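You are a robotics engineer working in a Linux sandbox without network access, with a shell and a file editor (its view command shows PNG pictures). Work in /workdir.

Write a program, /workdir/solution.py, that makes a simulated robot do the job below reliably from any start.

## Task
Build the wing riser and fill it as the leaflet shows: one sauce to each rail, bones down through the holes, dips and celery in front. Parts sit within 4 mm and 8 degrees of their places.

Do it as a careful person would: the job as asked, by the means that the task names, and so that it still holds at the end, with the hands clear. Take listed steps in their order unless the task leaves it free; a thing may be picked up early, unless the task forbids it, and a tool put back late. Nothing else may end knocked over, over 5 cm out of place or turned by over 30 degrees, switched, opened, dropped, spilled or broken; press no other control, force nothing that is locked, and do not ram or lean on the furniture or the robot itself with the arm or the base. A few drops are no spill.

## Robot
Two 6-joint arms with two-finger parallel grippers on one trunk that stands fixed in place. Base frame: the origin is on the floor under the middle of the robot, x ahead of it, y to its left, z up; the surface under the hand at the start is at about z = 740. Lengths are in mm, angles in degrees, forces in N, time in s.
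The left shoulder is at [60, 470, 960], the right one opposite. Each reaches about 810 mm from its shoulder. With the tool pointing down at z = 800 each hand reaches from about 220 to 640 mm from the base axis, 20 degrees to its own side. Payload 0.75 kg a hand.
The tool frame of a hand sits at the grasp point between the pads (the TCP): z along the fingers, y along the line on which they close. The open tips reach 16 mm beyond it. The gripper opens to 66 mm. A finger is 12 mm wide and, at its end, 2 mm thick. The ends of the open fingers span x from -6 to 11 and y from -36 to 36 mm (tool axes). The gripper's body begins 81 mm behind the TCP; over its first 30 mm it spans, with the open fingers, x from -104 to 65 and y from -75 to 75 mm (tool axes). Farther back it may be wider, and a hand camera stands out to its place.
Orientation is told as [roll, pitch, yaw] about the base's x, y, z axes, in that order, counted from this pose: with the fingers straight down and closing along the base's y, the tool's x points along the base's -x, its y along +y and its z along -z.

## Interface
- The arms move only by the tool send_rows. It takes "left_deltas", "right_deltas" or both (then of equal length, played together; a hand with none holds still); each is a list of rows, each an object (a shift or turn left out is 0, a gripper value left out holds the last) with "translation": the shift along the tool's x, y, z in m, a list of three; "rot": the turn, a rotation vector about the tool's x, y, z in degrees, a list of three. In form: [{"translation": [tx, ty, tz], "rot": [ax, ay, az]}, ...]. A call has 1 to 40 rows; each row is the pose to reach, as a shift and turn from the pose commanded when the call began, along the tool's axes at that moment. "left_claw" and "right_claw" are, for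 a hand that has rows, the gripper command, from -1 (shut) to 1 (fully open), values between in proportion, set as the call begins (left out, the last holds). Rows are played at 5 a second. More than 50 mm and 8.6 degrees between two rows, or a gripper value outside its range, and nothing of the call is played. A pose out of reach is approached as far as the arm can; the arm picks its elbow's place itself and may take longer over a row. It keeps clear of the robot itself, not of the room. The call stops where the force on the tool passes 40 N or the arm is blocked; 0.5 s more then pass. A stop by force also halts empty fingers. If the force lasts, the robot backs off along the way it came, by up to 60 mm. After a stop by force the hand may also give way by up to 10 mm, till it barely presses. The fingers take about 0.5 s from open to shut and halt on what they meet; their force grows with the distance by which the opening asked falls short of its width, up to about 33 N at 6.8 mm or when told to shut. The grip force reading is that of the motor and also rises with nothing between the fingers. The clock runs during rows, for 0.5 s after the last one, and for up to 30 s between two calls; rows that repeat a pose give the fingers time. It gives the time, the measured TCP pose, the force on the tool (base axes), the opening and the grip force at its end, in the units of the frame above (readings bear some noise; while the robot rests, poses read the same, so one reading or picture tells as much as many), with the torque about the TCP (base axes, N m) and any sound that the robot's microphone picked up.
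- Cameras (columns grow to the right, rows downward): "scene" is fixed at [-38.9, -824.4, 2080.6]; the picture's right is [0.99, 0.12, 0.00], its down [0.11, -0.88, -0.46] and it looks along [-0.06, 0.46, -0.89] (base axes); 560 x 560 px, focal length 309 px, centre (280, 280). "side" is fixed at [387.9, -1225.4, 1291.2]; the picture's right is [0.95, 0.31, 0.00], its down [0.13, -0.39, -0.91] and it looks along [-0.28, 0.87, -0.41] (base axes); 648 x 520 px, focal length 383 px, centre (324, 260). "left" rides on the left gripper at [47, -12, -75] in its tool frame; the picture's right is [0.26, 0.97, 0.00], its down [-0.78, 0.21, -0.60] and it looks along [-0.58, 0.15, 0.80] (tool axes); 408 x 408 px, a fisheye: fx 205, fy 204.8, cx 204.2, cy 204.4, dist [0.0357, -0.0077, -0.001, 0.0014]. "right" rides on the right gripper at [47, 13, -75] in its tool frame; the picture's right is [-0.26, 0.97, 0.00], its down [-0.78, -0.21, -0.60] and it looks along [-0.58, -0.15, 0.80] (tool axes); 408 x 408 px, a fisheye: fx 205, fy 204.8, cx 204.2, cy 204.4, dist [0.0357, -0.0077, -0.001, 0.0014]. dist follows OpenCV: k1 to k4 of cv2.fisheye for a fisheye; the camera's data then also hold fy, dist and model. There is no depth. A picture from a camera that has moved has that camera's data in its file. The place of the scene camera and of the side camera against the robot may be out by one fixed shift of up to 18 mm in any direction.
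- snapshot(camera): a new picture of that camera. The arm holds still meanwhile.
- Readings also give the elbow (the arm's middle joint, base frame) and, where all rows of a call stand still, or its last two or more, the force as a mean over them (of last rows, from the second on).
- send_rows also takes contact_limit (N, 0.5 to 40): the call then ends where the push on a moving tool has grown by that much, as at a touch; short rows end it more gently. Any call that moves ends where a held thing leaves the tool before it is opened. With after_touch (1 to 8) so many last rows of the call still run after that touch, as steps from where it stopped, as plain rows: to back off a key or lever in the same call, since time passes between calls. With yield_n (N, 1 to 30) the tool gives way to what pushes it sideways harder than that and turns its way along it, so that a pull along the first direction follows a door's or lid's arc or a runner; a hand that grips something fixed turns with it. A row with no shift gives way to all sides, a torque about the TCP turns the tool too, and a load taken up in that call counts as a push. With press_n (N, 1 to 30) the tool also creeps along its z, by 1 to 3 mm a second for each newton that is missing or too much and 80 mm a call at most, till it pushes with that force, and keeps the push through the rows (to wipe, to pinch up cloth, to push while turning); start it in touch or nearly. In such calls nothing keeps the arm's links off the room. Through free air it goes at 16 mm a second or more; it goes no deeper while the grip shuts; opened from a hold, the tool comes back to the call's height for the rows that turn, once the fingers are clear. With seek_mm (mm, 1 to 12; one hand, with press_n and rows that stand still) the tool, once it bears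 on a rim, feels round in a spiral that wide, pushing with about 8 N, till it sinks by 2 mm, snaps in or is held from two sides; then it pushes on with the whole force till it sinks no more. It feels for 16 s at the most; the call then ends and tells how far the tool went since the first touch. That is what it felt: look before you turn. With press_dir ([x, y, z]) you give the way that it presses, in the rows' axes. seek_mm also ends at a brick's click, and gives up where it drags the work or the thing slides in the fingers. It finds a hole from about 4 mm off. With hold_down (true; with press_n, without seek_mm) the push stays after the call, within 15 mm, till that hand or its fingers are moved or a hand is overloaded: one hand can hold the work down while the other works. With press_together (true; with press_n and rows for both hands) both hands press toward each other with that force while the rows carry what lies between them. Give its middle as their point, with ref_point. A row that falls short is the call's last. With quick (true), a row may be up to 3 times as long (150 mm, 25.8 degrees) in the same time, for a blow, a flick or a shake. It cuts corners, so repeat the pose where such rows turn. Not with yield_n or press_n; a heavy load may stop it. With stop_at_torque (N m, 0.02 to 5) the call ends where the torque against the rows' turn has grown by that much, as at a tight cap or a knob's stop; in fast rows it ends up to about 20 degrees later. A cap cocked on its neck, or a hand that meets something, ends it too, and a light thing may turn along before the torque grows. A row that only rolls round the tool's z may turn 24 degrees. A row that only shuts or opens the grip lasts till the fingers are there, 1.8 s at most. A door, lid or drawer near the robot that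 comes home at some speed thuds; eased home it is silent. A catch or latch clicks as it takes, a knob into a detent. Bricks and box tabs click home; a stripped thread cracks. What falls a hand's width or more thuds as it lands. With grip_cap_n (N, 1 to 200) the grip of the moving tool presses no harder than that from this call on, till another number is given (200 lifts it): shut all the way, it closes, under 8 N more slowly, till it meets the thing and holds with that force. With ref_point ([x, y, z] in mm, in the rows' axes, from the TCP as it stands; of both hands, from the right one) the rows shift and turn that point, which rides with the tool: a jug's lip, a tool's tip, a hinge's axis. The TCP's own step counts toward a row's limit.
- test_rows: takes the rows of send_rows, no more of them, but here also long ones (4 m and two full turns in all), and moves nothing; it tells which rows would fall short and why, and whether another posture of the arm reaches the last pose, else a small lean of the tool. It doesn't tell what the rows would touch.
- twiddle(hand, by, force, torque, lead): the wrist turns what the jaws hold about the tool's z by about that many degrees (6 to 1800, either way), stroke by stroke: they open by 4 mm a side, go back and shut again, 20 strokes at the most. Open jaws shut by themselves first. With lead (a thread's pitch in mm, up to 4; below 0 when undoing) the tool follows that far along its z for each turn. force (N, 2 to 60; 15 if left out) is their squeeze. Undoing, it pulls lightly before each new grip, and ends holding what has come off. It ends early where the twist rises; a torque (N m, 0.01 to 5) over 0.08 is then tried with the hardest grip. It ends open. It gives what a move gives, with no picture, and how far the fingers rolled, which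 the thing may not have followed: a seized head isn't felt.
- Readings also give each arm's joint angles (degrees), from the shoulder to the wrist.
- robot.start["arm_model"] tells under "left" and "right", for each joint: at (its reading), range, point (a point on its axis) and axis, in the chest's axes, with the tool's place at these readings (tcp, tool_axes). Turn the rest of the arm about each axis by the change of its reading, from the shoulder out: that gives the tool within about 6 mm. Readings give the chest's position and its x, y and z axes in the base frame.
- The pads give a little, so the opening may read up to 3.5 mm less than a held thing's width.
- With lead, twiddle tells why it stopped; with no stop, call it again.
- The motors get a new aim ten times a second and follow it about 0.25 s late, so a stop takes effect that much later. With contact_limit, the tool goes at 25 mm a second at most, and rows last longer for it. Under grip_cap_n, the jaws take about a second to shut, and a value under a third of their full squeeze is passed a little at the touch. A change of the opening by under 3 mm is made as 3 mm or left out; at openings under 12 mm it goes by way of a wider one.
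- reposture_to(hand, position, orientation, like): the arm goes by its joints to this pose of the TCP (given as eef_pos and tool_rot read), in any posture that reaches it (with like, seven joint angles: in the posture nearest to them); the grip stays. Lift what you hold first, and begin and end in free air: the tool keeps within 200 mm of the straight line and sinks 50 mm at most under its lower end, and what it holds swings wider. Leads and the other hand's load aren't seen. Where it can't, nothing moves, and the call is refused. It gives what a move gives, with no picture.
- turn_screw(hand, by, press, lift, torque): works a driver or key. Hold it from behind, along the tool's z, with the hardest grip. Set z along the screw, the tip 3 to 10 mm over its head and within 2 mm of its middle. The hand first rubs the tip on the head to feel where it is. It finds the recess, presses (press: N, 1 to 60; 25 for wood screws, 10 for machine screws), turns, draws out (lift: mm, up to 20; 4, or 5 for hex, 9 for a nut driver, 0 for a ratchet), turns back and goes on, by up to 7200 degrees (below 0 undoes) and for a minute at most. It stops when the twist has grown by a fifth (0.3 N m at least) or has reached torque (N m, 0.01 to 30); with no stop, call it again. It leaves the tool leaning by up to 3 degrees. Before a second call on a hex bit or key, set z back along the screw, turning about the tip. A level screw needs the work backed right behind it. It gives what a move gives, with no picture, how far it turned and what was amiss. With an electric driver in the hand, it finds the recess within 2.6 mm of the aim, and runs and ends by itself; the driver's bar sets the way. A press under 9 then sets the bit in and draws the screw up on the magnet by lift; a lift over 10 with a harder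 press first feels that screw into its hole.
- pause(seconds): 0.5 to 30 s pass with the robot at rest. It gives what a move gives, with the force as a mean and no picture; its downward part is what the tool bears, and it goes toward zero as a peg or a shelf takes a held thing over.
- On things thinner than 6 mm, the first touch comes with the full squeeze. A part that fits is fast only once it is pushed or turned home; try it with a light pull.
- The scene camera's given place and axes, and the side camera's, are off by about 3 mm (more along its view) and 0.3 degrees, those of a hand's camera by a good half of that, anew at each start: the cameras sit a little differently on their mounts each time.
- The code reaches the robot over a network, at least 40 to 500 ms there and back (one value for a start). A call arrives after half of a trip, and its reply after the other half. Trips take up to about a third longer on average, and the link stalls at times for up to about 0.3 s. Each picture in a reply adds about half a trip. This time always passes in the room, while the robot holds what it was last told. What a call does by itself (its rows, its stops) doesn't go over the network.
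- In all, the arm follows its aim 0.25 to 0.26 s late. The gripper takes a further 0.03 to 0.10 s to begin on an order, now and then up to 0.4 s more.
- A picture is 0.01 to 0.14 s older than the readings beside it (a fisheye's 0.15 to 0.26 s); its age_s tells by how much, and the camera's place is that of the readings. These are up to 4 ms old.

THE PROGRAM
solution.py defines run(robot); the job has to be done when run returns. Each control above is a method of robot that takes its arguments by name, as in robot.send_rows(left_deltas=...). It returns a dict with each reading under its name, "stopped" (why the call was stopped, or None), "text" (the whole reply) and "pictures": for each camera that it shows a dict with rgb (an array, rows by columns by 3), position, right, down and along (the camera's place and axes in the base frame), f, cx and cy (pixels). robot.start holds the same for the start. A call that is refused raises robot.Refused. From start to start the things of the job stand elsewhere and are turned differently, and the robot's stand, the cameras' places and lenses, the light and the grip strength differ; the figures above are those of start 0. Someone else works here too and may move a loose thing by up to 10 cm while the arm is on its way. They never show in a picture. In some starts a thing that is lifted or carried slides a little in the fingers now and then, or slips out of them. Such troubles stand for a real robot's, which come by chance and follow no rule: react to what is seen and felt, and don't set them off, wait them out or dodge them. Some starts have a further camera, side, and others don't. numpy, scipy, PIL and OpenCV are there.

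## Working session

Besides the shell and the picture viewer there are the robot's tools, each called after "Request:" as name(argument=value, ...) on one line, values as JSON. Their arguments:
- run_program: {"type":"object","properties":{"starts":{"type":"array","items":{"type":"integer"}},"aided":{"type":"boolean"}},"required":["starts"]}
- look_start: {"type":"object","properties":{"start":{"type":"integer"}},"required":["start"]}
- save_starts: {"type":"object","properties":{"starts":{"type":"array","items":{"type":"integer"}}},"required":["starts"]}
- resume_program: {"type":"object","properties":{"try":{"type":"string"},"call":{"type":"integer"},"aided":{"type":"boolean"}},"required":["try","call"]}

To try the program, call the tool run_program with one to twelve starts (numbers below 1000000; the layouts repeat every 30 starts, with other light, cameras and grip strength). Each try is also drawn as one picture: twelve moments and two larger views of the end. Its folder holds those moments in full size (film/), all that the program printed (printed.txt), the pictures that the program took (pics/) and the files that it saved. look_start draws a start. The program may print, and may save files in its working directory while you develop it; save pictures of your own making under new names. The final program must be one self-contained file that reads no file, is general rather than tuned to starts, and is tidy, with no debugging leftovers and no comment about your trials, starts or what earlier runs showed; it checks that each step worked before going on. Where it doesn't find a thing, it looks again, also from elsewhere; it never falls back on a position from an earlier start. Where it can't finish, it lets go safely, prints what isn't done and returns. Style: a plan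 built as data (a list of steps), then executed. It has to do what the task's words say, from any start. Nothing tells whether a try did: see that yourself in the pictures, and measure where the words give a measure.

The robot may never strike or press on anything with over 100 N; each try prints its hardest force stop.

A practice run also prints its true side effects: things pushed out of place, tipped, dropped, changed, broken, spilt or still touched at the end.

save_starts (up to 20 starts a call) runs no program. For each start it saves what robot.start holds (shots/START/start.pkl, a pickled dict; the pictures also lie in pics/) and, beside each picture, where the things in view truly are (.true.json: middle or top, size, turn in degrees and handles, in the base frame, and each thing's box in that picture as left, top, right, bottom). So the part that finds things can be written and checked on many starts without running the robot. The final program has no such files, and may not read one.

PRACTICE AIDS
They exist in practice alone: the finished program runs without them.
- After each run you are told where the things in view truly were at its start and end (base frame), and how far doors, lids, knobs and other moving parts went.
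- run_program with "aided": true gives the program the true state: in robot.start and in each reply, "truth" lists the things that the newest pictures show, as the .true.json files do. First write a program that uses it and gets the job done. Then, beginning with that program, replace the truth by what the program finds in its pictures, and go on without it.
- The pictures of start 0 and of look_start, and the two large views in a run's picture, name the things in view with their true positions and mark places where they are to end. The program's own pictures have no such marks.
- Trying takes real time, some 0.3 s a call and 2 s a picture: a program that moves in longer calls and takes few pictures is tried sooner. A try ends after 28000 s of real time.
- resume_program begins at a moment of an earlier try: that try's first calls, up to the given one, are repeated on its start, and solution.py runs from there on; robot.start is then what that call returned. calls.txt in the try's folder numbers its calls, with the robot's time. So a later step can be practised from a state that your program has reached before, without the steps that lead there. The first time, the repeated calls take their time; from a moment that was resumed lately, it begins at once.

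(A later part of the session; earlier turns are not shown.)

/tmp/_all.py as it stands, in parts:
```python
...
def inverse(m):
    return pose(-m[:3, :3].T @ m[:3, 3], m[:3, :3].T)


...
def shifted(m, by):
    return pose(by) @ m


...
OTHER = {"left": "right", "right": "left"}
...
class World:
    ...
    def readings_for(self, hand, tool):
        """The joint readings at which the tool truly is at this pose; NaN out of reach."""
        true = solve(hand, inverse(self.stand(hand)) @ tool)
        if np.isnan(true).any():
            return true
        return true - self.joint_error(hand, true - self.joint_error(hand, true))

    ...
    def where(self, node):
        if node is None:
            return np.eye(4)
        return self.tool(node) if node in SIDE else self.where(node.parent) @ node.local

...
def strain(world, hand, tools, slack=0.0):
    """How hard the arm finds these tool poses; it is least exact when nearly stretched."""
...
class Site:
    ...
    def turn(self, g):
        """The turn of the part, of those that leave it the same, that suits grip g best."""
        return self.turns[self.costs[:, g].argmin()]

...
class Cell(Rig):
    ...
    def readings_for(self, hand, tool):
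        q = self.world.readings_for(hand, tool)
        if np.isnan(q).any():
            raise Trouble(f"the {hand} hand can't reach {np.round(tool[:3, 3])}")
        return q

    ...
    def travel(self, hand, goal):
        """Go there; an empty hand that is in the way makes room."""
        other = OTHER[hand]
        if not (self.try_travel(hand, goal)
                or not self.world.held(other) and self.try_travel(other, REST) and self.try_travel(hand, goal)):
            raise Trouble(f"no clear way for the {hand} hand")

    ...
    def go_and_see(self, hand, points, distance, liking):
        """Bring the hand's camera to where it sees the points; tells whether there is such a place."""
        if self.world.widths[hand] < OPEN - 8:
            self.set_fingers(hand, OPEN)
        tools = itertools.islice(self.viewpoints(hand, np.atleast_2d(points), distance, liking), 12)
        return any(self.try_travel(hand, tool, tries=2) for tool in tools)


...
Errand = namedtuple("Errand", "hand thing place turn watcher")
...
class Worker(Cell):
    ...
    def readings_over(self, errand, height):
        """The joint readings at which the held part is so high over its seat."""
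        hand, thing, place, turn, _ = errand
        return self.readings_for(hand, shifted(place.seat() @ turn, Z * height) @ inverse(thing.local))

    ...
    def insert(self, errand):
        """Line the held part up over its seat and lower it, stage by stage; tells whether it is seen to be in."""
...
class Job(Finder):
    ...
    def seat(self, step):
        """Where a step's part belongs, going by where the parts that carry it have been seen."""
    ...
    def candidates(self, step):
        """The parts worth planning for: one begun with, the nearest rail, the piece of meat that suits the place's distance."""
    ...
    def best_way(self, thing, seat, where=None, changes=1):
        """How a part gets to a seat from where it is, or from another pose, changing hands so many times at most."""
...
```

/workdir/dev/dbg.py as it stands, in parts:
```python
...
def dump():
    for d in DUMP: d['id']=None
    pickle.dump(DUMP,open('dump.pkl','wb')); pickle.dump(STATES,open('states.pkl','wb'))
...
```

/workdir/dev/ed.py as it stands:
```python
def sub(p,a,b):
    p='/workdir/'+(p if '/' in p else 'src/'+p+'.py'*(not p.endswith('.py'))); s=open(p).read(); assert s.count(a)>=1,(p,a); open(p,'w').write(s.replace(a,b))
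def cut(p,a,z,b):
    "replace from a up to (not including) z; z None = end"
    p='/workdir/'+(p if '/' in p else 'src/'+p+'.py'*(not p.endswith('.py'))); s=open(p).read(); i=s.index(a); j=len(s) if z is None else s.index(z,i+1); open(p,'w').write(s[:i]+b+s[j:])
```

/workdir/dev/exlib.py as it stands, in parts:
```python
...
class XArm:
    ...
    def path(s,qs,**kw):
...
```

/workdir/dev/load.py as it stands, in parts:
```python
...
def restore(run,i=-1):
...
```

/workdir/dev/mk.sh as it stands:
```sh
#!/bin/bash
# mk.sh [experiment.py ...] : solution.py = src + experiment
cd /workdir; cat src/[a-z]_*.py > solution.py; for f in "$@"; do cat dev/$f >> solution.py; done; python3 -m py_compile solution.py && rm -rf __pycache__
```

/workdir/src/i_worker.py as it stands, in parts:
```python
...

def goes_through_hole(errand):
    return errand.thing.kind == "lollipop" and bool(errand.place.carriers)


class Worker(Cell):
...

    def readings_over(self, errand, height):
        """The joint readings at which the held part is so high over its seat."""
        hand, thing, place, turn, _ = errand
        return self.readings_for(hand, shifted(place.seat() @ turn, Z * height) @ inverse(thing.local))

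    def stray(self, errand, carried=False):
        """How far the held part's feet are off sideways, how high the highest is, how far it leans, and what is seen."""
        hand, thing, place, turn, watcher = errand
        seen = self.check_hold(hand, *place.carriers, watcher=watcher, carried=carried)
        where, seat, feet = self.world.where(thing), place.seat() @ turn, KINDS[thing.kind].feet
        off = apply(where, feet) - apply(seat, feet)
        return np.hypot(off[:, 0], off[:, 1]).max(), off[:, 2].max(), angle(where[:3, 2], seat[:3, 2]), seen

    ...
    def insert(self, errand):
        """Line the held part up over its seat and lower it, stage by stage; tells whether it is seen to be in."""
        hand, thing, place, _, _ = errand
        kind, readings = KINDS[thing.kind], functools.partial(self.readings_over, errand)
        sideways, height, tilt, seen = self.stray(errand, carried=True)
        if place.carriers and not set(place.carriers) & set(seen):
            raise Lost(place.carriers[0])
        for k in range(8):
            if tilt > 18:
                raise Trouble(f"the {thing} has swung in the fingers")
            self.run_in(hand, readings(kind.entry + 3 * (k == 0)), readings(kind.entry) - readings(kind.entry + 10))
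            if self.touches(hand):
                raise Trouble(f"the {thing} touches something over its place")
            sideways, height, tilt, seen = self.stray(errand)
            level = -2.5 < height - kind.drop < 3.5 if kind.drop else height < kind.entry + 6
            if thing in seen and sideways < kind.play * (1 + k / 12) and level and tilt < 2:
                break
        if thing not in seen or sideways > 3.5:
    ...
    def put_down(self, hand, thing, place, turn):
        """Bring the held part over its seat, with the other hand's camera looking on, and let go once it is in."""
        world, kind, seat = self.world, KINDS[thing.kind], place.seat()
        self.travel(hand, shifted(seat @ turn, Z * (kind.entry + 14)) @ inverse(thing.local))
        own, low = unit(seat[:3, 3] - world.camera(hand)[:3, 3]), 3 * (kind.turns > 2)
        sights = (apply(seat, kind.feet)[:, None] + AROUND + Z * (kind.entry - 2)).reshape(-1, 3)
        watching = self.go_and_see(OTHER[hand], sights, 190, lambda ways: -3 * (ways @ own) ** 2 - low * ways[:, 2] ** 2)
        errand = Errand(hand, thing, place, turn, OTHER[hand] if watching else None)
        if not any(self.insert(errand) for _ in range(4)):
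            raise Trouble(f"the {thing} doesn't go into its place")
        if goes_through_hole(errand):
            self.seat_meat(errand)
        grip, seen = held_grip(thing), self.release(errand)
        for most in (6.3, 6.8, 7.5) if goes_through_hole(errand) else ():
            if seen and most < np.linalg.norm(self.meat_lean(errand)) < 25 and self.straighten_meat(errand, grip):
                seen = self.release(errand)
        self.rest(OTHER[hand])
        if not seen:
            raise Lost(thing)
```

View /tmp/v.png

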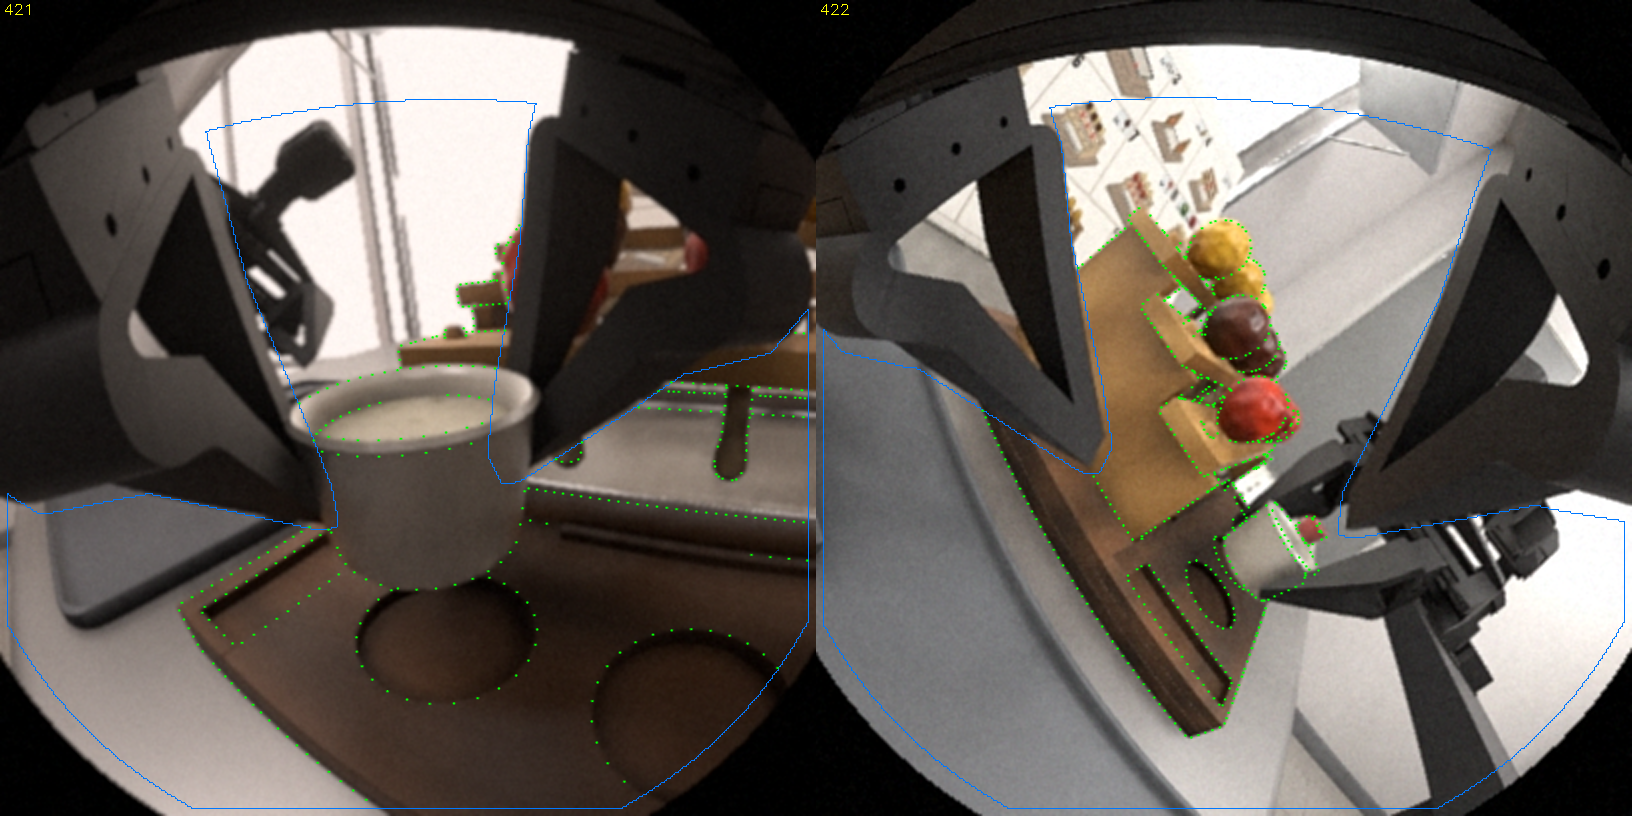

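```bash
cd /workdir/dev; cat > /tmp/r8.py <<'EOF'
import sys,re; sys.path.insert(0,'/workdir/dev')
import load
from load import *
load.make_shape=functools.lru_cache(None)(load.make_shape)
for i in (39,40):
    j=restore('039_start317',i); W=j.world; step=j.todo[0]; t=j.candidates(step)[0]; seat=j.seat(step)
    P=W.where(t); 
    if i==39: turn=j.best_way(t,seat).turn
    print(W.readings_for('right',seat@turn@inverse(t.local)),W.errors['right'][:10])
st=pickle.load(open('/workdir/shots/0/start.pkl','rb')); print([(x['range']) for x in st['arm_model']['right']['joints']] if 'joints' in st['arm_model']['right'] else st['arm_model']['right'])
for r in sorted(glob.glob('/workdir/runs/03[4789]*')):
    D=pickle.load(open(r+'/dump.pkl','rb'))
    q=np.array([d['joints'][d['hand']][1] for d in D]); print(r[-3:],'%.1f n>66: %d'%(q.max(),(q>66).sum()),end=' | ')
EOF
python3 /tmp/r8.py
```

```text
[54.54 64.95 45.69 -3.47 24.91  9.97] [ 0.86 -0.79  0.01 -3.92  1.7  -0.66  0.44 -0.11  0.01 -0.04]
[54.49 71.64 29.92 -0.74 40.5   4.63] [ 0.86 -0.54  0.07 -3.96  1.69 -0.63  0.34 -0.2   0.04  0.01]
{'at': [51.64, 15.02, 0.0, 78.48, 0.0, 87.8, 51.28], 'range': [[-175.0, 175.0], [-104.0, 70.0], [0.0, 0.0], [2.0, 178.0], [-175.0, 175.0], [-105.0, 126.0], [-175.0, 175.0]], 'point': [[60.0, -470.0, -48.1], [60.0, -470.0, 0.0], [60.0, -470.0, 0.0], [143.9, -363.9, 274.3], [267.8, -207.4, 262.1], [329.8, -129.1, 256.0], [328.3, -131.0, 151.3]], 'axis': [[0.0, 0.0, 1.0], [-0.7842, 0.6206, 0.0], [0.0, 0.0, 0.0], [-0.7842, 0.6206, 0.0], [0.6194, 0.7827, -0.0611], [-0.7842, 0.6206, 0.0], [-0.0142, -0.0179, -0.9997]], 'slides': [False, False, False, False, False, False, False], 'tcp': [327.0, -132.7, 56.3], 'tool_axes': [[-0.9999, -0.0055, 0.0135], [-0.0057, 0.9998, -0.0178], [-0.0134, -0.0178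, -0.9998]]}
271 63.3 n>66: 0 | 274 65.8 n>66: 0 | 276 65.6 n>66: 0 | 279 63.1 n>66: 0 | 282 66.8 n>66: 1 | 285 67.9 n>66: 3 | 286 68.0 n>66: 2 | 287 69.1 n>66: 6 | 290 60.8 n>66: 0 | 293 67.5 n>66: 1 | 297 64.2 n>66: 0 | 299 68.0 n>66: 3 | 183 61.6 n>66: 0 | 197 62.9 n>66: 0 | 226 49.5 n>66: 0 | 285 66.6 n>66: 1 | 286 67.7 n>66: 3 | 287 66.1 n>66: 1 | 226 66.8 n>66: 2 | 301 61.2 n>66: 0 | 302 66.2 n>66: 1 | 303 64.5 n>66: 0 | 304 67.9 n>66: 4 | 305 60.6 n>66: 0 | 306 51.4 n>66: 0 | 307 64.6 n>66: 0 | 308 62.8 n>66: 0 | 309 63.7 n>66: 0 | 310 60.2 n>66: 0 | 311 68.3 n>66: 5 | 312 67.0 n>66: 1 | 315 67.3 n>66: 1 | 316 67.2 n>66: 1 | 317 68.8 n>66: 24 | 
```

```bash
cd /workdir; cat > /tmp/e5.py <<'EOF'
import sys; sys.path.insert(0,'/workdir/dev')
from ed import *
cut('i_worker','    def readings_over','    def stray','''    def readings_over(self, errand, height):
        return self.readings_for(errand.hand, tool_over(errand, height))

''')
sub('i_worker','''def goes_through_hole(errand):''','''def tool_over(errand, height):
    """The tool's pose at which the held part is so high over its seat."""
    return shifted(errand.place.seat() @ errand.turn, Z * height) @ inverse(errand.thing.local)


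def goes_through_hole(errand):''')
sub('i_worker','''            if tilt > 18:
''','''            if tilt > 18 or np.isinf(strain(self.world, hand, tool_over(errand, kind.drop), 0.3)):
''')
sub('i_worker','''        self.travel(hand, shifted(seat @ turn, Z * (kind.entry + 14)) @ inverse(thing.local))
''','''        errand = Errand(hand, thing, place, turn, watcher=None)
        self.travel(hand, tool_over(errand, kind.entry + 14))
''')
sub('i_worker','''        watching = self.go_and_see(OTHER[hand], sights, 190, lambda ways: -3 * (ways @ own) ** 2 - low * ways[:, 2] ** 2)
        errand = Errand(hand, thing, place, turn, OTHER[hand] if watching else None)
''','''        if self.go_and_see(OTHER[hand], sights, 190, lambda ways: -3 * (ways @ own) ** 2 - low * ways[:, 2] ** 2):
            errand = errand._replace(watcher=OTHER[hand])
''')
EOF
python3 /tmp/e5.py; dev/mk.sh dbg.py
```

```text
(no output)
```

Request:
run_program(starts=[306,313,314,318,319,321,322,323,324,325,326,329], aided=true)

```text
start 306: the program ran to its end; ended at 1462 s after 1119 calls; force stops 0; side effects: none; picture: runs/040_start306/film.png
truly, at the start (base frame, mm): wing riser board middle [486.0, 22.0, 752.0], turned -90.0 degrees; drip pan middle [415.0, 268.0, 752.0], turned -90.0 degrees; stepped side middle [419.0, 427.0, 802.0], turned -90.0 degrees; stepped side middle [419.0, 383.0, 802.0], turned -90.0 degrees; wing rail middle [520.0, 315.0, 757.0], turned -90.0 degrees; buffalo chicken lollipop middle [494.0, -265.0, 760.0], turned -92.0 degrees; buffalo chicken lollipop middle [593.0, -328.0, 760.0], turned -92.0 degrees; buffalo chicken lollipop middle [396.0, -202.0, 760.0], turned -92.0 degrees; wing rail middle [576.0, 315.0, 757.0], turned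 -90.0 degrees; barbecue chicken lollipop middle [596.0, -208.0, 760.0], turned -92.0 degrees; barbecue chicken lollipop middle [394.0, -262.0, 760.0], turned -92.0 degrees; barbecue chicken lollipop middle [493.0, -325.0, 760.0], turned -92.0 degrees; wing rail middle [632.0, 315.0, 757.0], turned -90.0 degrees; lemon chicken lollipop middle [393.0, -322.0, 760.0], turned -92.0 degrees; lemon chicken lollipop middle [496.0, -205.0, 760.0], turned -92.0 degrees; lemon chicken lollipop middle [594.0, -267.0, 760.0], turned -92.0 degrees
truly, at the end (base frame, mm): wing riser board middle [486.0, 22.0, 752.0], turned -90.0 degrees; drip pan middle [526.0, 22.0, 768.0], turned 90.0 degrees; stepped side middle [527.0, -76.0, 806.0], turned -90.0 degrees; stepped side middle [527.0, 120.0, 806.0], turned -90.0 degrees; wing rail middle [482.0, 23.0, 815.0], turned -90.0 degrees; buffalo chicken lollipop middle [482.0, 23.0, 817.0], turned -90.0 degrees; buffalo chicken lollipop middle [481.0, 81.0, 817.0], turned -24.0 degrees; buffalo chicken lollipop middle [482.0, -34.0, 817.0], turned -88.0 degrees; wing rail middle [528.0, 22.0, 835.0], turned -90.0 degrees; barbecue chicken lollipop middle [528.0, 80.0, 837.0], turned -13.0 degrees; barbecue chicken lollipop middle [528.0, -35.0, 837.0], turned -88.0 degrees; barbecue chicken lollipop middle [528.0, 22.0, 837.0], turned -90.0 degrees; wing rail middle [574.0, 21.0, 855.0], turned -90.0 degrees; lemon chicken lollipop middle [574.0, -36.0, 857.0], turned -89.0 degrees; lemon chicken lollipop middle [573.0, 22.0, 857.0], turned -89.0 degrees; lemon chicken lollipop middle [574.0, 79.0, 857.0], turned 110.0 degrees
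The wing riser is built and filled.
c1119 p436 t1462 cpu185 []

start 313: the program ran to its end; ended at 1456 s after 1173 calls; force stops 0; side effects: none; picture: runs/040_start313/film.png
truly, at the start (base frame, mm): wing riser board middle [518.0, -21.0, 752.0], turned -88.0 degrees; drip pan middle [465.0, 268.0, 752.0], turned -90.0 degrees; stepped side middle [469.0, 427.0, 802.0], turned -90.0 degrees; stepped side middle [469.0, 383.0, 802.0], turned -90.0 degrees; wing rail middle [570.0, 315.0, 757.0], turned -90.0 degrees; buffalo chicken lollipop middle [540.0, -275.0, 760.0], turned -88.0 degrees; buffalo chicken lollipop middle [642.0, -332.0, 760.0], turned -88.0 degrees; buffalo chicken lollipop middle [438.0, -218.0, 760.0], turned -88.0 degrees; wing rail middle [626.0, 315.0, 757.0], turned -90.0 degrees; barbecue chicken lollipop middle [638.0, -212.0, 760.0], turned -88.0 degrees; barbecue chicken lollipop middle [440.0, -277.0, 760.0], turned -88.0 degrees; barbecue chicken lollipop middle [542.0, -334.0, 760.0], turned -88.0 degrees; wing rail middle [682.0, 315.0, 757.0], turned -90.0 degrees; lemon chicken lollipop middle [442.0, -337.0, 760.0], turned -88.0 degrees; lemon chicken lollipop middle [538.0, -214.0, 760.0], turned -88.0 degrees; lemon chicken lollipop middle [640.0, -271.0, 760.0], turned -88.0 degrees
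truly, at the end (base frame, mm): wing riser board middle [519.0, -21.0, 752.0], turned -88.0 degrees; drip pan middle [558.0, -19.0, 768.0], turned 93.0 degrees; stepped side middle [562.0, -117.0, 806.0], turned -88.0 degrees; stepped side middle [555.0, 78.0, 806.0], turned -88.0 degrees; wing rail middle [513.0, -21.0, 815.0], turned -88.0 degrees; buffalo chicken lollipop middle [513.0, -22.0, 817.0], turned -88.0 degrees; buffalo chicken lollipop middle [511.0, 37.0, 817.0], turned -34.0 degrees; buffalo chicken lollipop middle [515.0, -79.0, 817.0], turned -86.0 degrees; wing rail middle [605.0, -18.0, 855.0], turned -88.0 degrees; barbecue chicken lollipop middle [557.0, 39.0, 837.0], turned 143.0 degrees; barbecue chicken lollipop middle [562.0, -77.0, 837.0], turned -88.0 degrees; barbecue chicken lollipop middle [560.0, -19.0, 837.0], turned -86.0 degrees; wing rail middle [559.0, -19.0, 835.0], turned -88.0 degrees; lemon chicken lollipop middle [608.0, -76.0, 857.0], turned -88.0 degrees; lemon chicken lollipop middle [605.0, -18.0, 857.0], turned -87.0 degrees; lemon chicken lollipop middle [603.0, 40.0, 857.0], turned 166.0 degrees
The wing riser is built and filled.
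c1173 p470 t1456 cpu189 []

start 314: the program ran to its end; ended at 1462 s after 1155 calls; force stops 0; side effects: none; picture: runs/040_start314/film.png
truly, at the start (base frame, mm): wing riser board middle [470.0, -48.0, 752.0], turned -88.0 degrees; drip pan middle [405.0, 222.0, 752.0], turned -91.0 degrees; stepped side middle [411.0, 381.0, 802.0], turned -91.0 degrees; stepped side middle [411.0, 337.0, 802.0], turned -91.0 degrees; wing rail middle [511.0, 267.0, 757.0], turned -91.0 degrees; buffalo chicken lollipop middle [514.0, -319.0, 760.0], turned -92.0 degrees; buffalo chicken lollipop middle [612.0, -383.0, 760.0], turned -92.0 degrees; buffalo chicken lollipop middle [417.0, -256.0, 760.0], turned -92.0 degrees; wing rail middle [567.0, 267.0, 757.0], turned -91.0 degrees; barbecue chicken lollipop middle [617.0, -264.0, 760.0], turned -92.0 degrees; barbecue chicken lollipop middle [414.0, -315.0, 760.0], turned -92.0 degrees; barbecue chicken lollipop middle [512.0, -379.0, 760.0], turned -92.0 degrees; wing rail middle [623.0, 266.0, 757.0], turned -91.0 degrees; lemon chicken lollipop middle [412.0, -375.0, 760.0], turned -92.0 degrees; lemon chicken lollipop middle [517.0, -259.0, 760.0], turned -92.0 degrees; lemon chicken lollipop middle [614.0, -323.0, 760.0], turned -92.0 degrees
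truly, at the end (base frame, mm): wing riser board middle [471.0, -46.0, 752.0], turned -88.0 degrees; drip pan middle [510.0, -45.0, 768.0], turned 92.0 degrees; stepped side middle [508.0, 53.0, 806.0], turned -88.0 degrees; stepped side middle [514.0, -142.0, 806.0], turned -88.0 degrees; wing rail middle [465.0, -46.0, 815.0], turned 91.0 degrees; buffalo chicken lollipop middle [466.0, -45.0, 817.0], turned -81.0 degrees; buffalo chicken lollipop middle [464.0, 12.0, 817.0], turned -32.0 degrees; buffalo chicken lollipop middle [467.0, -104.0, 817.0], turned -88.0 degrees; wing rail middle [512.0, -45.0, 835.0], turned -88.0 degrees; barbecue chicken lollipop middle [510.0, 13.0, 837.0], turned 150.0 degrees; barbecue chicken lollipop middle [513.0, -102.0, 837.0], turned -85.0 degrees; barbecue chicken lollipop middle [512.0, -45.0, 837.0], turned -86.0 degrees; wing rail middle [557.0, -43.0, 855.0], turned -88.0 degrees; lemon chicken lollipop middle [560.0, -101.0, 857.0], turned -85.0 degrees; lemon chicken lollipop middle [557.0, -43.0, 857.0], turned -81.0 degrees; lemon chicken lollipop middle [556.0, 15.0, 857.0], turned -52.0 degrees
The wing riser is built and filled.
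c1155 p452 t1462 cpu190 []

start 318: the program ran to its end; ended at 1704 s after 1391 calls; force stops 0; side effects: none; picture: runs/040_start318/film.png
truly, at the start (base frame, mm): wing riser board middle [493.0, -43.0, 752.0], turned -91.0 degrees; drip pan middle [415.0, 218.0, 752.0], turned -90.0 degrees; stepped side middle [419.0, 377.0, 802.0], turned -90.0 degrees; stepped side middle [419.0, 333.0, 802.0], turned -90.0 degrees; wing rail middle [520.0, 265.0, 757.0], turned -90.0 degrees; buffalo chicken lollipop middle [500.0, -304.0, 760.0], turned -88.0 degrees; buffalo chicken lollipop middle [602.0, -362.0, 760.0], turned -88.0 degrees; buffalo chicken lollipop middle [399.0, -247.0, 760.0], turned -88.0 degrees; wing rail middle [576.0, 265.0, 757.0], turned -90.0 degrees; barbecue chicken lollipop middle [599.0, -242.0, 760.0], turned -88.0 degrees; barbecue chicken lollipop middle [400.0, -307.0, 760.0], turned -88.0 degrees; barbecue chicken lollipop middle [502.0, -364.0, 760.0], turned -88.0 degrees; wing rail middle [632.0, 265.0, 757.0], turned -90.0 degrees; lemon chicken lollipop middle [402.0, -367.0, 760.0], turned -88.0 degrees; lemon chicken lollipop middle [499.0, -244.0, 760.0], turned -88.0 degrees; lemon chicken lollipop middle [600.0, -301.0, 760.0], turned -88.0 degrees
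truly, at the end (base frame, mm): wing riser board middle [496.0, -43.0, 752.0], turned -92.0 degrees; drip pan middle [536.0, -44.0, 768.0], turned 88.0 degrees; stepped side middle [539.0, 54.0, 806.0], turned -92.0 degrees; stepped side middle [533.0, -142.0, 806.0], turned -92.0 degrees; wing rail middle [490.0, -42.0, 815.0], turned -92.0 degrees; buffalo chicken lollipop middle [491.0, -42.0, 817.0], turned -89.0 degrees; buffalo chicken lollipop middle [492.0, 16.0, 817.0], turned -31.0 degrees; buffalo chicken lollipop middle [489.0, -100.0, 817.0], turned -92.0 degrees; wing rail middle [536.0, -44.0, 835.0], turned -91.0 degrees; barbecue chicken lollipop middle [538.0, 14.0, 837.0], turned 129.0 degrees; barbecue chicken lollipop middle [535.0, -102.0, 837.0], turned -81.0 degrees; barbecue chicken lollipop middle [537.0, -44.0, 837.0], turned -78.0 degrees; wing rail middle [583.0, -46.0, 855.0], turned -92.0 degrees; lemon chicken lollipop middle [582.0, -104.0, 857.0], turned -92.0 degrees; lemon chicken lollipop middle [584.0, -45.0, 857.0], turned -86.0 degrees; lemon chicken lollipop middle [584.0, 12.0, 857.0], turned -25.0 degrees
The wing riser is built and filled.
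c1391 p587 t1704 cpu222 ["0:the pan doesn't sit in its place", '19:the celery is not where it was']

start 319: the program ran to its end; ended at 1605 s after 1102 calls; force stops 0; side effects: none; picture: runs/040_start319/film.png
truly, at the start (base frame, mm): wing riser board middle [473.0, 46.0, 752.0], turned -89.0 degrees; drip pan middle [415.0, 318.0, 752.0], turned -90.0 degrees; stepped side middle [419.0, 477.0, 802.0], turned -90.0 degrees; stepped side middle [419.0, 433.0, 802.0], turned -90.0 degrees; wing rail middle [520.0, 365.0, 757.0], turned -90.0 degrees; buffalo chicken lollipop middle [493.0, -205.0, 760.0], turned -90.0 degrees; buffalo chicken lollipop middle [594.0, -264.0, 760.0], turned -90.0 degrees; buffalo chicken lollipop middle [393.0, -146.0, 760.0], turned -90.0 degrees; wing rail middle [576.0, 365.0, 757.0], turned -90.0 degrees; barbecue chicken lollipop middle [593.0, -144.0, 760.0], turned -90.0 degrees; barbecue chicken lollipop middle [393.0, -206.0, 760.0], turned -90.0 degrees; barbecue chicken lollipop middle [494.0, -265.0, 760.0], turned -90.0 degrees; wing rail middle [632.0, 365.0, 757.0], turned -90.0 degrees; lemon chicken lollipop middle [394.0, -266.0, 760.0], turned -90.0 degrees; lemon chicken lollipop middle [493.0, -145.0, 760.0], turned -90.0 degrees; lemon chicken lollipop middle [593.0, -204.0, 760.0], turned -90.0 degrees
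truly, at the end (base frame, mm): wing riser board middle [474.0, 47.0, 752.0], turned -89.0 degrees; drip pan middle [512.0, 48.0, 768.0], turned 91.0 degrees; stepped side middle [515.0, -51.0, 806.0], turned -89.0 degrees; stepped side middle [513.0, 145.0, 806.0], turned -89.0 degrees; wing rail middle [469.0, 46.0, 815.0], turned 91.0 degrees; buffalo chicken lollipop middle [469.0, 46.0, 817.0], turned -84.0 degrees; buffalo chicken lollipop middle [468.0, 104.0, 817.0], turned 165.0 degrees; buffalo chicken lollipop middle [470.0, -12.0, 817.0], turned -88.0 degrees; wing rail middle [515.0, 46.0, 835.0], turned -89.0 degrees; barbecue chicken lollipop middle [514.0, 104.0, 837.0], turned -7.0 degrees; barbecue chicken lollipop middle [516.0, -12.0, 837.0], turned -90.0 degrees; barbecue chicken lollipop middle [515.0, 46.0, 837.0], turned -89.0 degrees; wing rail middle [560.0, 47.0, 855.0], turned -90.0 degrees; lemon chicken lollipop middle [561.0, -11.0, 857.0], turned -89.0 degrees; lemon chicken lollipop middle [560.0, 47.0, 857.0], turned -90.0 degrees; lemon chicken lollipop middle [560.0, 105.0, 857.0], turned 104.0 degrees
The wing riser is built and filled.
c1102 p416 t1604 cpu178 []

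start 321: the program ran to its end; ended at 1506 s after 1146 calls; force stops 0; side effects: none; picture: runs/040_start321/film.png
truly, at the start (base frame, mm): wing riser board middle [452.0, 58.0, 752.0], turned -89.0 degrees; drip pan middle [365.0, 318.0, 752.0], turned -90.0 degrees; stepped side middle [369.0, 477.0, 802.0], turned -90.0 degrees; stepped side middle [369.0, 433.0, 802.0], turned -90.0 degrees; wing rail middle [470.0, 365.0, 757.0], turned -90.0 degrees; buffalo chicken lollipop middle [460.0, -199.0, 760.0], turned -88.0 degrees; buffalo chicken lollipop middle [563.0, -255.0, 760.0], turned -88.0 degrees; buffalo chicken lollipop middle [358.0, -143.0, 760.0], turned -88.0 degrees; wing rail middle [526.0, 365.0, 757.0], turned -90.0 degrees; barbecue chicken lollipop middle [557.0, -135.0, 760.0], turned -88.0 degrees; barbecue chicken lollipop middle [360.0, -203.0, 760.0], turned -88.0 degrees; barbecue chicken lollipop middle [463.0, -258.0, 760.0], turned -88.0 degrees; wing rail middle [582.0, 365.0, 757.0], turned -90.0 degrees; lemon chicken lollipop middle [363.0, -263.0, 760.0], turned -88.0 degrees; lemon chicken lollipop middle [457.0, -139.0, 760.0], turned -88.0 degrees; lemon chicken lollipop middle [560.0, -194.0, 760.0], turned -88.0 degrees
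truly, at the end (base frame, mm): wing riser board middle [452.0, 59.0, 752.0], turned -89.0 degrees; drip pan middle [491.0, 58.0, 768.0], turned 91.0 degrees; stepped side middle [491.0, 157.0, 806.0], turned -89.0 degrees; stepped side middle [493.0, -39.0, 806.0], turned -89.0 degrees; wing rail middle [447.0, 59.0, 815.0], turned -89.0 degrees; buffalo chicken lollipop middle [447.0, 59.0, 817.0], turned -87.0 degrees; buffalo chicken lollipop middle [446.0, 117.0, 817.0], turned -4.0 degrees; buffalo chicken lollipop middle [447.0, 1.0, 817.0], turned -91.0 degrees; wing rail middle [493.0, 59.0, 835.0], turned -89.0 degrees; barbecue chicken lollipop middle [492.0, 116.0, 837.0], turned 133.0 degrees; barbecue chicken lollipop middle [494.0, 1.0, 837.0], turned -88.0 degrees; barbecue chicken lollipop middle [493.0, 59.0, 837.0], turned -87.0 degrees; wing rail middle [539.0, 60.0, 855.0], turned -89.0 degrees; lemon chicken lollipop middle [540.0, 2.0, 857.0], turned -88.0 degrees; lemon chicken lollipop middle [539.0, 59.0, 857.0], turned -90.0 degrees; lemon chicken lollipop middle [538.0, 117.0, 857.0], turned 104.0 degrees
The wing riser is built and filled.
c1146 p435 t1506 cpu190 ['8:the right arm was stopped: stopped in row 5 (right hand): the held thi']

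start 322: the program ran to its end; ended at 1677 s after 1245 calls; force stops 0; side effects: none; picture: runs/040_start322/film.png
truly, at the start (base frame, mm): wing riser board middle [506.0, -52.0, 752.0], turned -93.0 degrees; drip pan middle [415.0, 218.0, 752.0], turned -90.0 degrees; stepped side middle [419.0, 377.0, 802.0], turned -90.0 degrees; stepped side middle [419.0, 333.0, 802.0], turned -90.0 degrees; wing rail middle [520.0, 265.0, 757.0], turned -90.0 degrees; buffalo chicken lollipop middle [508.0, -305.0, 760.0], turned -90.0 degrees; buffalo chicken lollipop middle [608.0, -365.0, 760.0], turned -90.0 degrees; buffalo chicken lollipop middle [408.0, -245.0, 760.0], turned -90.0 degrees; wing rail middle [576.0, 265.0, 757.0], turned -90.0 degrees; barbecue chicken lollipop middle [608.0, -245.0, 760.0], turned -90.0 degrees; barbecue chicken lollipop middle [408.0, -305.0, 760.0], turned -90.0 degrees; barbecue chicken lollipop middle [508.0, -365.0, 760.0], turned -90.0 degrees; wing rail middle [632.0, 265.0, 757.0], turned -90.0 degrees; lemon chicken lollipop middle [408.0, -365.0, 760.0], turned -90.0 degrees; lemon chicken lollipop middle [508.0, -245.0, 760.0], turned -90.0 degrees; lemon chicken lollipop middle [608.0, -305.0, 760.0], turned -90.0 degrees
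truly, at the end (base frame, mm): wing riser board middle [512.0, -51.0, 752.0], turned -93.0 degrees; drip pan middle [552.0, -53.0, 768.0], turned 87.0 degrees; stepped side middle [547.0, -151.0, 806.0], turned -93.0 degrees; stepped side middle [557.0, 45.0, 806.0], turned -93.0 degrees; wing rail middle [507.0, -51.0, 815.0], turned -93.0 degrees; buffalo chicken lollipop middle [507.0, -51.0, 817.0], turned -91.0 degrees; buffalo chicken lollipop middle [510.0, 7.0, 817.0], turned -44.0 degrees; buffalo chicken lollipop middle [504.0, -109.0, 817.0], turned -91.0 degrees; wing rail middle [552.0, -52.0, 835.0], turned -93.0 degrees; barbecue chicken lollipop middle [555.0, 7.0, 837.0], turned 135.0 degrees; barbecue chicken lollipop middle [550.0, -109.0, 837.0], turned -93.0 degrees; barbecue chicken lollipop middle [552.0, -52.0, 837.0], turned -82.0 degrees; wing rail middle [599.0, -55.0, 855.0], turned -93.0 degrees; lemon chicken lollipop middle [596.0, -113.0, 857.0], turned -93.0 degrees; lemon chicken lollipop middle [599.0, -55.0, 857.0], turned -90.0 degrees; lemon chicken lollipop middle [601.0, 2.0, 857.0], turned -62.0 degrees
The wing riser is built and filled.
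c1245 p510 t1676 cpu203 []

start 323: the program ran to its end; ended at 1415 s after 1074 calls; force stops 0; side effects: none; picture: runs/040_start323/film.png
truly, at the start (base frame, mm): wing riser board middle [512.0, -40.0, 752.0], turned -90.0 degrees; drip pan middle [415.0, 218.0, 752.0], turned -90.0 degrees; stepped side middle [419.0, 377.0, 802.0], turned -90.0 degrees; stepped side middle [419.0, 333.0, 802.0], turned -90.0 degrees; wing rail middle [520.0, 265.0, 757.0], turned -90.0 degrees; buffalo chicken lollipop middle [497.0, -304.0, 760.0], turned -84.0 degrees; buffalo chicken lollipop middle [602.0, -354.0, 760.0], turned -84.0 degrees; buffalo chicken lollipop middle [391.0, -254.0, 760.0], turned -84.0 degrees; wing rail middle [576.0, 265.0, 757.0], turned -90.0 degrees; barbecue chicken lollipop middle [591.0, -235.0, 760.0], turned -84.0 degrees; barbecue chicken lollipop middle [397.0, -314.0, 760.0], turned -84.0 degrees; barbecue chicken lollipop middle [503.0, -364.0, 760.0], turned -84.0 degrees; wing rail middle [632.0, 265.0, 757.0], turned -90.0 degrees; lemon chicken lollipop middle [403.0, -373.0, 760.0], turned -84.0 degrees; lemon chicken lollipop middle [491.0, -244.0, 760.0], turned -84.0 degrees; lemon chicken lollipop middle [596.0, -294.0, 760.0], turned -84.0 degrees
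truly, at the end (base frame, mm): wing riser board middle [512.0, -40.0, 752.0], turned -90.0 degrees; drip pan middle [552.0, -39.0, 768.0], turned 90.0 degrees; stepped side middle [553.0, -137.0, 806.0], turned -90.0 degrees; stepped side middle [552.0, 59.0, 806.0], turned -90.0 degrees; wing rail middle [508.0, -40.0, 815.0], turned -90.0 degrees; buffalo chicken lollipop middle [508.0, -40.0, 817.0], turned -87.0 degrees; buffalo chicken lollipop middle [507.0, 18.0, 817.0], turned -35.0 degrees; buffalo chicken lollipop middle [508.0, -98.0, 817.0], turned -88.0 degrees; wing rail middle [554.0, -39.0, 835.0], turned -90.0 degrees; barbecue chicken lollipop middle [554.0, 19.0, 837.0], turned -88.0 degrees; barbecue chicken lollipop middle [554.0, -97.0, 837.0], turned -81.0 degrees; barbecue chicken lollipop middle [554.0, -39.0, 837.0], turned -98.0 degrees; wing rail middle [600.0, -39.0, 855.0], turned -90.0 degrees; lemon chicken lollipop middle [600.0, -97.0, 857.0], turned -90.0 degrees; lemon chicken lollipop middle [600.0, -39.0, 857.0], turned -93.0 degrees; lemon chicken lollipop middle [599.0, 19.0, 857.0], turned 119.0 degrees
The wing riser is built and filled.
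c1074 p419 t1414 cpu176 []

start 324: the program ran to its end; ended at 1990 s after 1174 calls; force stops 0; side effects: none; picture: runs/040_start324/film.png
truly, at the start (base frame, mm): wing riser board middle [493.0, 5.0, 752.0], turned -94.0 degrees; drip pan middle [415.0, 268.0, 752.0], turned -90.0 degrees; stepped side middle [419.0, 427.0, 802.0], turned -90.0 degrees; stepped side middle [419.0, 383.0, 802.0], turned -90.0 degrees; wing rail middle [520.0, 315.0, 757.0], turned -90.0 degrees; buffalo chicken lollipop middle [513.0, -257.0, 760.0], turned -92.0 degrees; buffalo chicken lollipop middle [611.0, -320.0, 760.0], turned -92.0 degrees; buffalo chicken lollipop middle [415.0, -194.0, 760.0], turned -92.0 degrees; wing rail middle [576.0, 315.0, 757.0], turned -90.0 degrees; barbecue chicken lollipop middle [615.0, -200.0, 760.0], turned -92.0 degrees; barbecue chicken lollipop middle [413.0, -253.0, 760.0], turned -92.0 degrees; barbecue chicken lollipop middle [511.0, -316.0, 760.0], turned -92.0 degrees; wing rail middle [632.0, 315.0, 757.0], turned -90.0 degrees; lemon chicken lollipop middle [411.0, -313.0, 760.0], turned -92.0 degrees; lemon chicken lollipop middle [515.0, -196.0, 760.0], turned -92.0 degrees; lemon chicken lollipop middle [613.0, -259.0, 760.0], turned -92.0 degrees
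truly, at the end (base frame, mm): wing riser board middle [493.0, 5.0, 752.0], turned -94.0 degrees; drip pan middle [533.0, 2.0, 768.0], turned 86.0 degrees; stepped side middle [527.0, -96.0, 806.0], turned -94.0 degrees; stepped side middle [541.0, 100.0, 806.0], turned -94.0 degrees; wing rail middle [489.0, 5.0, 815.0], turned -94.0 degrees; buffalo chicken lollipop middle [489.0, 5.0, 817.0], turned -82.0 degrees; buffalo chicken lollipop middle [493.0, 62.0, 817.0], turned 137.0 degrees; buffalo chicken lollipop middle [485.0, -53.0, 817.0], turned -99.0 degrees; wing rail middle [533.0, 2.0, 835.0], turned -94.0 degrees; barbecue chicken lollipop middle [537.0, 60.0, 837.0], turned -2.0 degrees; barbecue chicken lollipop middle [529.0, -56.0, 837.0], turned -95.0 degrees; barbecue chicken lollipop middle [533.0, 3.0, 837.0], turned -84.0 degrees; wing rail middle [580.0, -2.0, 855.0], turned -94.0 degrees; lemon chicken lollipop middle [577.0, -60.0, 857.0], turned -94.0 degrees; lemon chicken lollipop middle [581.0, -2.0, 857.0], turned 129.0 degrees; lemon chicken lollipop middle [585.0, 56.0, 857.0], turned -66.0 degrees
The wing riser is built and filled.
c1174 p454 t1990 cpu182 []

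start 325: the program ran to its end; ended at 1914 s after 1230 calls; force stops 0; side effects: none; picture: runs/040_start325/film.png
truly, at the start (base frame, mm): wing riser board middle [509.0, 31.0, 752.0], turned -91.0 degrees; drip pan middle [465.0, 318.0, 752.0], turned -90.0 degrees; stepped side middle [469.0, 477.0, 802.0], turned -90.0 degrees; stepped side middle [469.0, 433.0, 802.0], turned -90.0 degrees; wing rail middle [570.0, 365.0, 757.0], turned -90.0 degrees; buffalo chicken lollipop middle [556.0, -225.0, 760.0], turned -87.0 degrees; buffalo chicken lollipop middle [659.0, -279.0, 760.0], turned -87.0 degrees; buffalo chicken lollipop middle [452.0, -171.0, 760.0], turned -87.0 degrees; wing rail middle [626.0, 365.0, 757.0], turned -90.0 degrees; barbecue chicken lollipop middle [652.0, -159.0, 760.0], turned -87.0 degrees; barbecue chicken lollipop middle [456.0, -230.0, 760.0], turned -87.0 degrees; barbecue chicken lollipop middle [559.0, -284.0, 760.0], turned -87.0 degrees; wing rail middle [682.0, 365.0, 757.0], turned -90.0 degrees; lemon chicken lollipop middle [459.0, -290.0, 760.0], turned -87.0 degrees; lemon chicken lollipop middle [552.0, -165.0, 760.0], turned -87.0 degrees; lemon chicken lollipop middle [655.0, -218.0, 760.0], turned -87.0 degrees
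truly, at the end (base frame, mm): wing riser board middle [510.0, 31.0, 752.0], turned -91.0 degrees; drip pan middle [550.0, 30.0, 768.0], turned 89.0 degrees; stepped side middle [552.0, 128.0, 806.0], turned -91.0 degrees; stepped side middle [548.0, -67.0, 806.0], turned -91.0 degrees; wing rail middle [505.0, 31.0, 815.0], turned -92.0 degrees; buffalo chicken lollipop middle [505.0, 31.0, 817.0], turned -81.0 degrees; buffalo chicken lollipop middle [506.0, 89.0, 817.0], turned -36.0 degrees; buffalo chicken lollipop middle [503.0, -27.0, 817.0], turned -87.0 degrees; wing rail middle [596.0, 29.0, 855.0], turned -91.0 degrees; barbecue chicken lollipop middle [552.0, 88.0, 837.0], turned 1.0 degrees; barbecue chicken lollipop middle [550.0, -28.0, 837.0], turned -80.0 degrees; barbecue chicken lollipop middle [552.0, 30.0, 837.0], turned -77.0 degrees; wing rail middle [551.0, 30.0, 835.0], turned -91.0 degrees; lemon chicken lollipop middle [596.0, -29.0, 857.0], turned -77.0 degrees; lemon chicken lollipop middle [596.0, 29.0, 857.0], turned 109.0 degrees; lemon chicken lollipop middle [597.0, 86.0, 857.0], turned 132.0 degrees
The wing riser is built and filled.
c1230 p470 t1914 cpu197 ['1:the left arm was stopped: stopped in row 5 (left hand): the held thing']

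start 326: the program ran to its end; ended at 2154 s after 1196 calls; force stops 0; side effects: none; picture: runs/040_start326/film.png
truly, at the start (base frame, mm): wing riser board middle [504.0, 103.0, 752.0], turned -89.0 degrees; drip pan middle [410.0, 369.0, 752.0], turned -90.0 degrees; stepped side middle [414.0, 528.0, 802.0], turned -90.0 degrees; stepped side middle [414.0, 484.0, 802.0], turned -90.0 degrees; wing rail middle [515.0, 416.0, 757.0], turned -90.0 degrees; buffalo chicken lollipop middle [503.0, -174.0, 760.0], turned -94.0 degrees; buffalo chicken lollipop middle [599.0, -241.0, 760.0], turned -94.0 degrees; buffalo chicken lollipop middle [408.0, -106.0, 760.0], turned -94.0 degrees; wing rail middle [571.0, 416.0, 757.0], turned -90.0 degrees; barbecue chicken lollipop middle [607.0, -121.0, 760.0], turned -94.0 degrees; barbecue chicken lollipop middle [403.0, -166.0, 760.0], turned -94.0 degrees; barbecue chicken lollipop middle [499.0, -233.0, 760.0], turned -94.0 degrees; wing rail middle [627.0, 416.0, 757.0], turned -90.0 degrees; lemon chicken lollipop middle [399.0, -226.0, 760.0], turned -94.0 degrees; lemon chicken lollipop middle [508.0, -114.0, 760.0], turned -94.0 degrees; lemon chicken lollipop middle [603.0, -181.0, 760.0], turned -94.0 degrees
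truly, at the end (base frame, mm): wing riser board middle [504.0, 103.0, 752.0], turned -89.0 degrees; drip pan middle [545.0, 103.0, 768.0], turned 91.0 degrees; stepped side middle [546.0, 6.0, 806.0], turned -89.0 degrees; stepped side middle [543.0, 202.0, 806.0], turned -89.0 degrees; wing rail middle [499.0, 103.0, 815.0], turned -89.0 degrees; buffalo chicken lollipop middle [499.0, 103.0, 817.0], turned 160.0 degrees; buffalo chicken lollipop middle [498.0, 161.0, 817.0], turned 174.0 degrees; buffalo chicken lollipop middle [500.0, 45.0, 817.0], turned -88.0 degrees; wing rail middle [545.0, 104.0, 835.0], turned -89.0 degrees; barbecue chicken lollipop middle [544.0, 162.0, 837.0], turned 141.0 degrees; barbecue chicken lollipop middle [547.0, 47.0, 837.0], turned -73.0 degrees; barbecue chicken lollipop middle [546.0, 104.0, 837.0], turned -37.0 degrees; wing rail middle [591.0, 105.0, 855.0], turned -89.0 degrees; lemon chicken lollipop middle [593.0, 47.0, 857.0], turned -72.0 degrees; lemon chicken lollipop middle [591.0, 105.0, 857.0], turned 106.0 degrees; lemon chicken lollipop middle [591.0, 164.0, 857.0], turned -81.0 degrees
The wing riser is built and filled.
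c1196 p451 t2154 cpu239 []

start 329: the program ran to its end; ended at 1864 s after 1260 calls; force stops 0; side effects: none; picture: runs/040_start329/film.png
truly, at the start (base frame, mm): wing riser board middle [547.0, 54.0, 752.0], turned -88.0 degrees; drip pan middle [465.0, 318.0, 752.0], turned -90.0 degrees; stepped side middle [469.0, 477.0, 802.0], turned -90.0 degrees; stepped side middle [469.0, 433.0, 802.0], turned -90.0 degrees; wing rail middle [570.0, 365.0, 757.0], turned -90.0 degrees; buffalo chicken lollipop middle [548.0, -208.0, 760.0], turned -88.0 degrees; buffalo chicken lollipop middle [650.0, -265.0, 760.0], turned -88.0 degrees; buffalo chicken lollipop middle [446.0, -151.0, 760.0], turned -88.0 degrees; wing rail middle [626.0, 365.0, 757.0], turned -90.0 degrees; barbecue chicken lollipop middle [646.0, -145.0, 760.0], turned -88.0 degrees; barbecue chicken lollipop middle [448.0, -211.0, 760.0], turned -88.0 degrees; barbecue chicken lollipop middle [550.0, -268.0, 760.0], turned -88.0 degrees; wing rail middle [682.0, 365.0, 757.0], turned -90.0 degrees; lemon chicken lollipop middle [450.0, -271.0, 760.0], turned -88.0 degrees; lemon chicken lollipop middle [546.0, -148.0, 760.0], turned -88.0 degrees; lemon chicken lollipop middle [648.0, -205.0, 760.0], turned -88.0 degrees
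truly, at the end (base frame, mm): wing riser board middle [549.0, 55.0, 752.0], turned -88.0 degrees; drip pan middle [588.0, 56.0, 768.0], turned 92.0 degrees; stepped side middle [592.0, -42.0, 806.0], turned -88.0 degrees; stepped side middle [586.0, 154.0, 806.0], turned -88.0 degrees; wing rail middle [544.0, 54.0, 815.0], turned 92.0 degrees; buffalo chicken lollipop middle [545.0, 55.0, 817.0], turned -66.0 degrees; buffalo chicken lollipop middle [542.0, 112.0, 817.0], turned -7.0 degrees; buffalo chicken lollipop middle [546.0, -3.0, 817.0], turned -85.0 degrees; wing rail middle [636.0, 57.0, 855.0], turned -88.0 degrees; barbecue chicken lollipop middle [588.0, 114.0, 837.0], turned 3.0 degrees; barbecue chicken lollipop middle [592.0, -1.0, 837.0], turned -79.0 degrees; barbecue chicken lollipop middle [590.0, 57.0, 837.0], turned -78.0 degrees; wing rail middle [590.0, 56.0, 835.0], turned -88.0 degrees; lemon chicken lollipop middle [638.0, -1.0, 857.0], turned -67.0 degrees; lemon chicken lollipop middle [636.0, 57.0, 857.0], turned 125.0 degrees; lemon chicken lollipop middle [634.0, 115.0, 857.0], turned 124.0 degrees
The wing riser is built and filled.
c1260 p464 t1864 cpu204 ["0:the pan doesn't sit in its place", '3:the rail is not where it was', '3:the left arm was stopped: stopped in row 1 (left hand): the held thing', '6:the right arm was stopped: stopped in row 4 (right hand): the held thi', '19:the right arm was stopped: stopped in row 1 (right hand): the held thi']
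```

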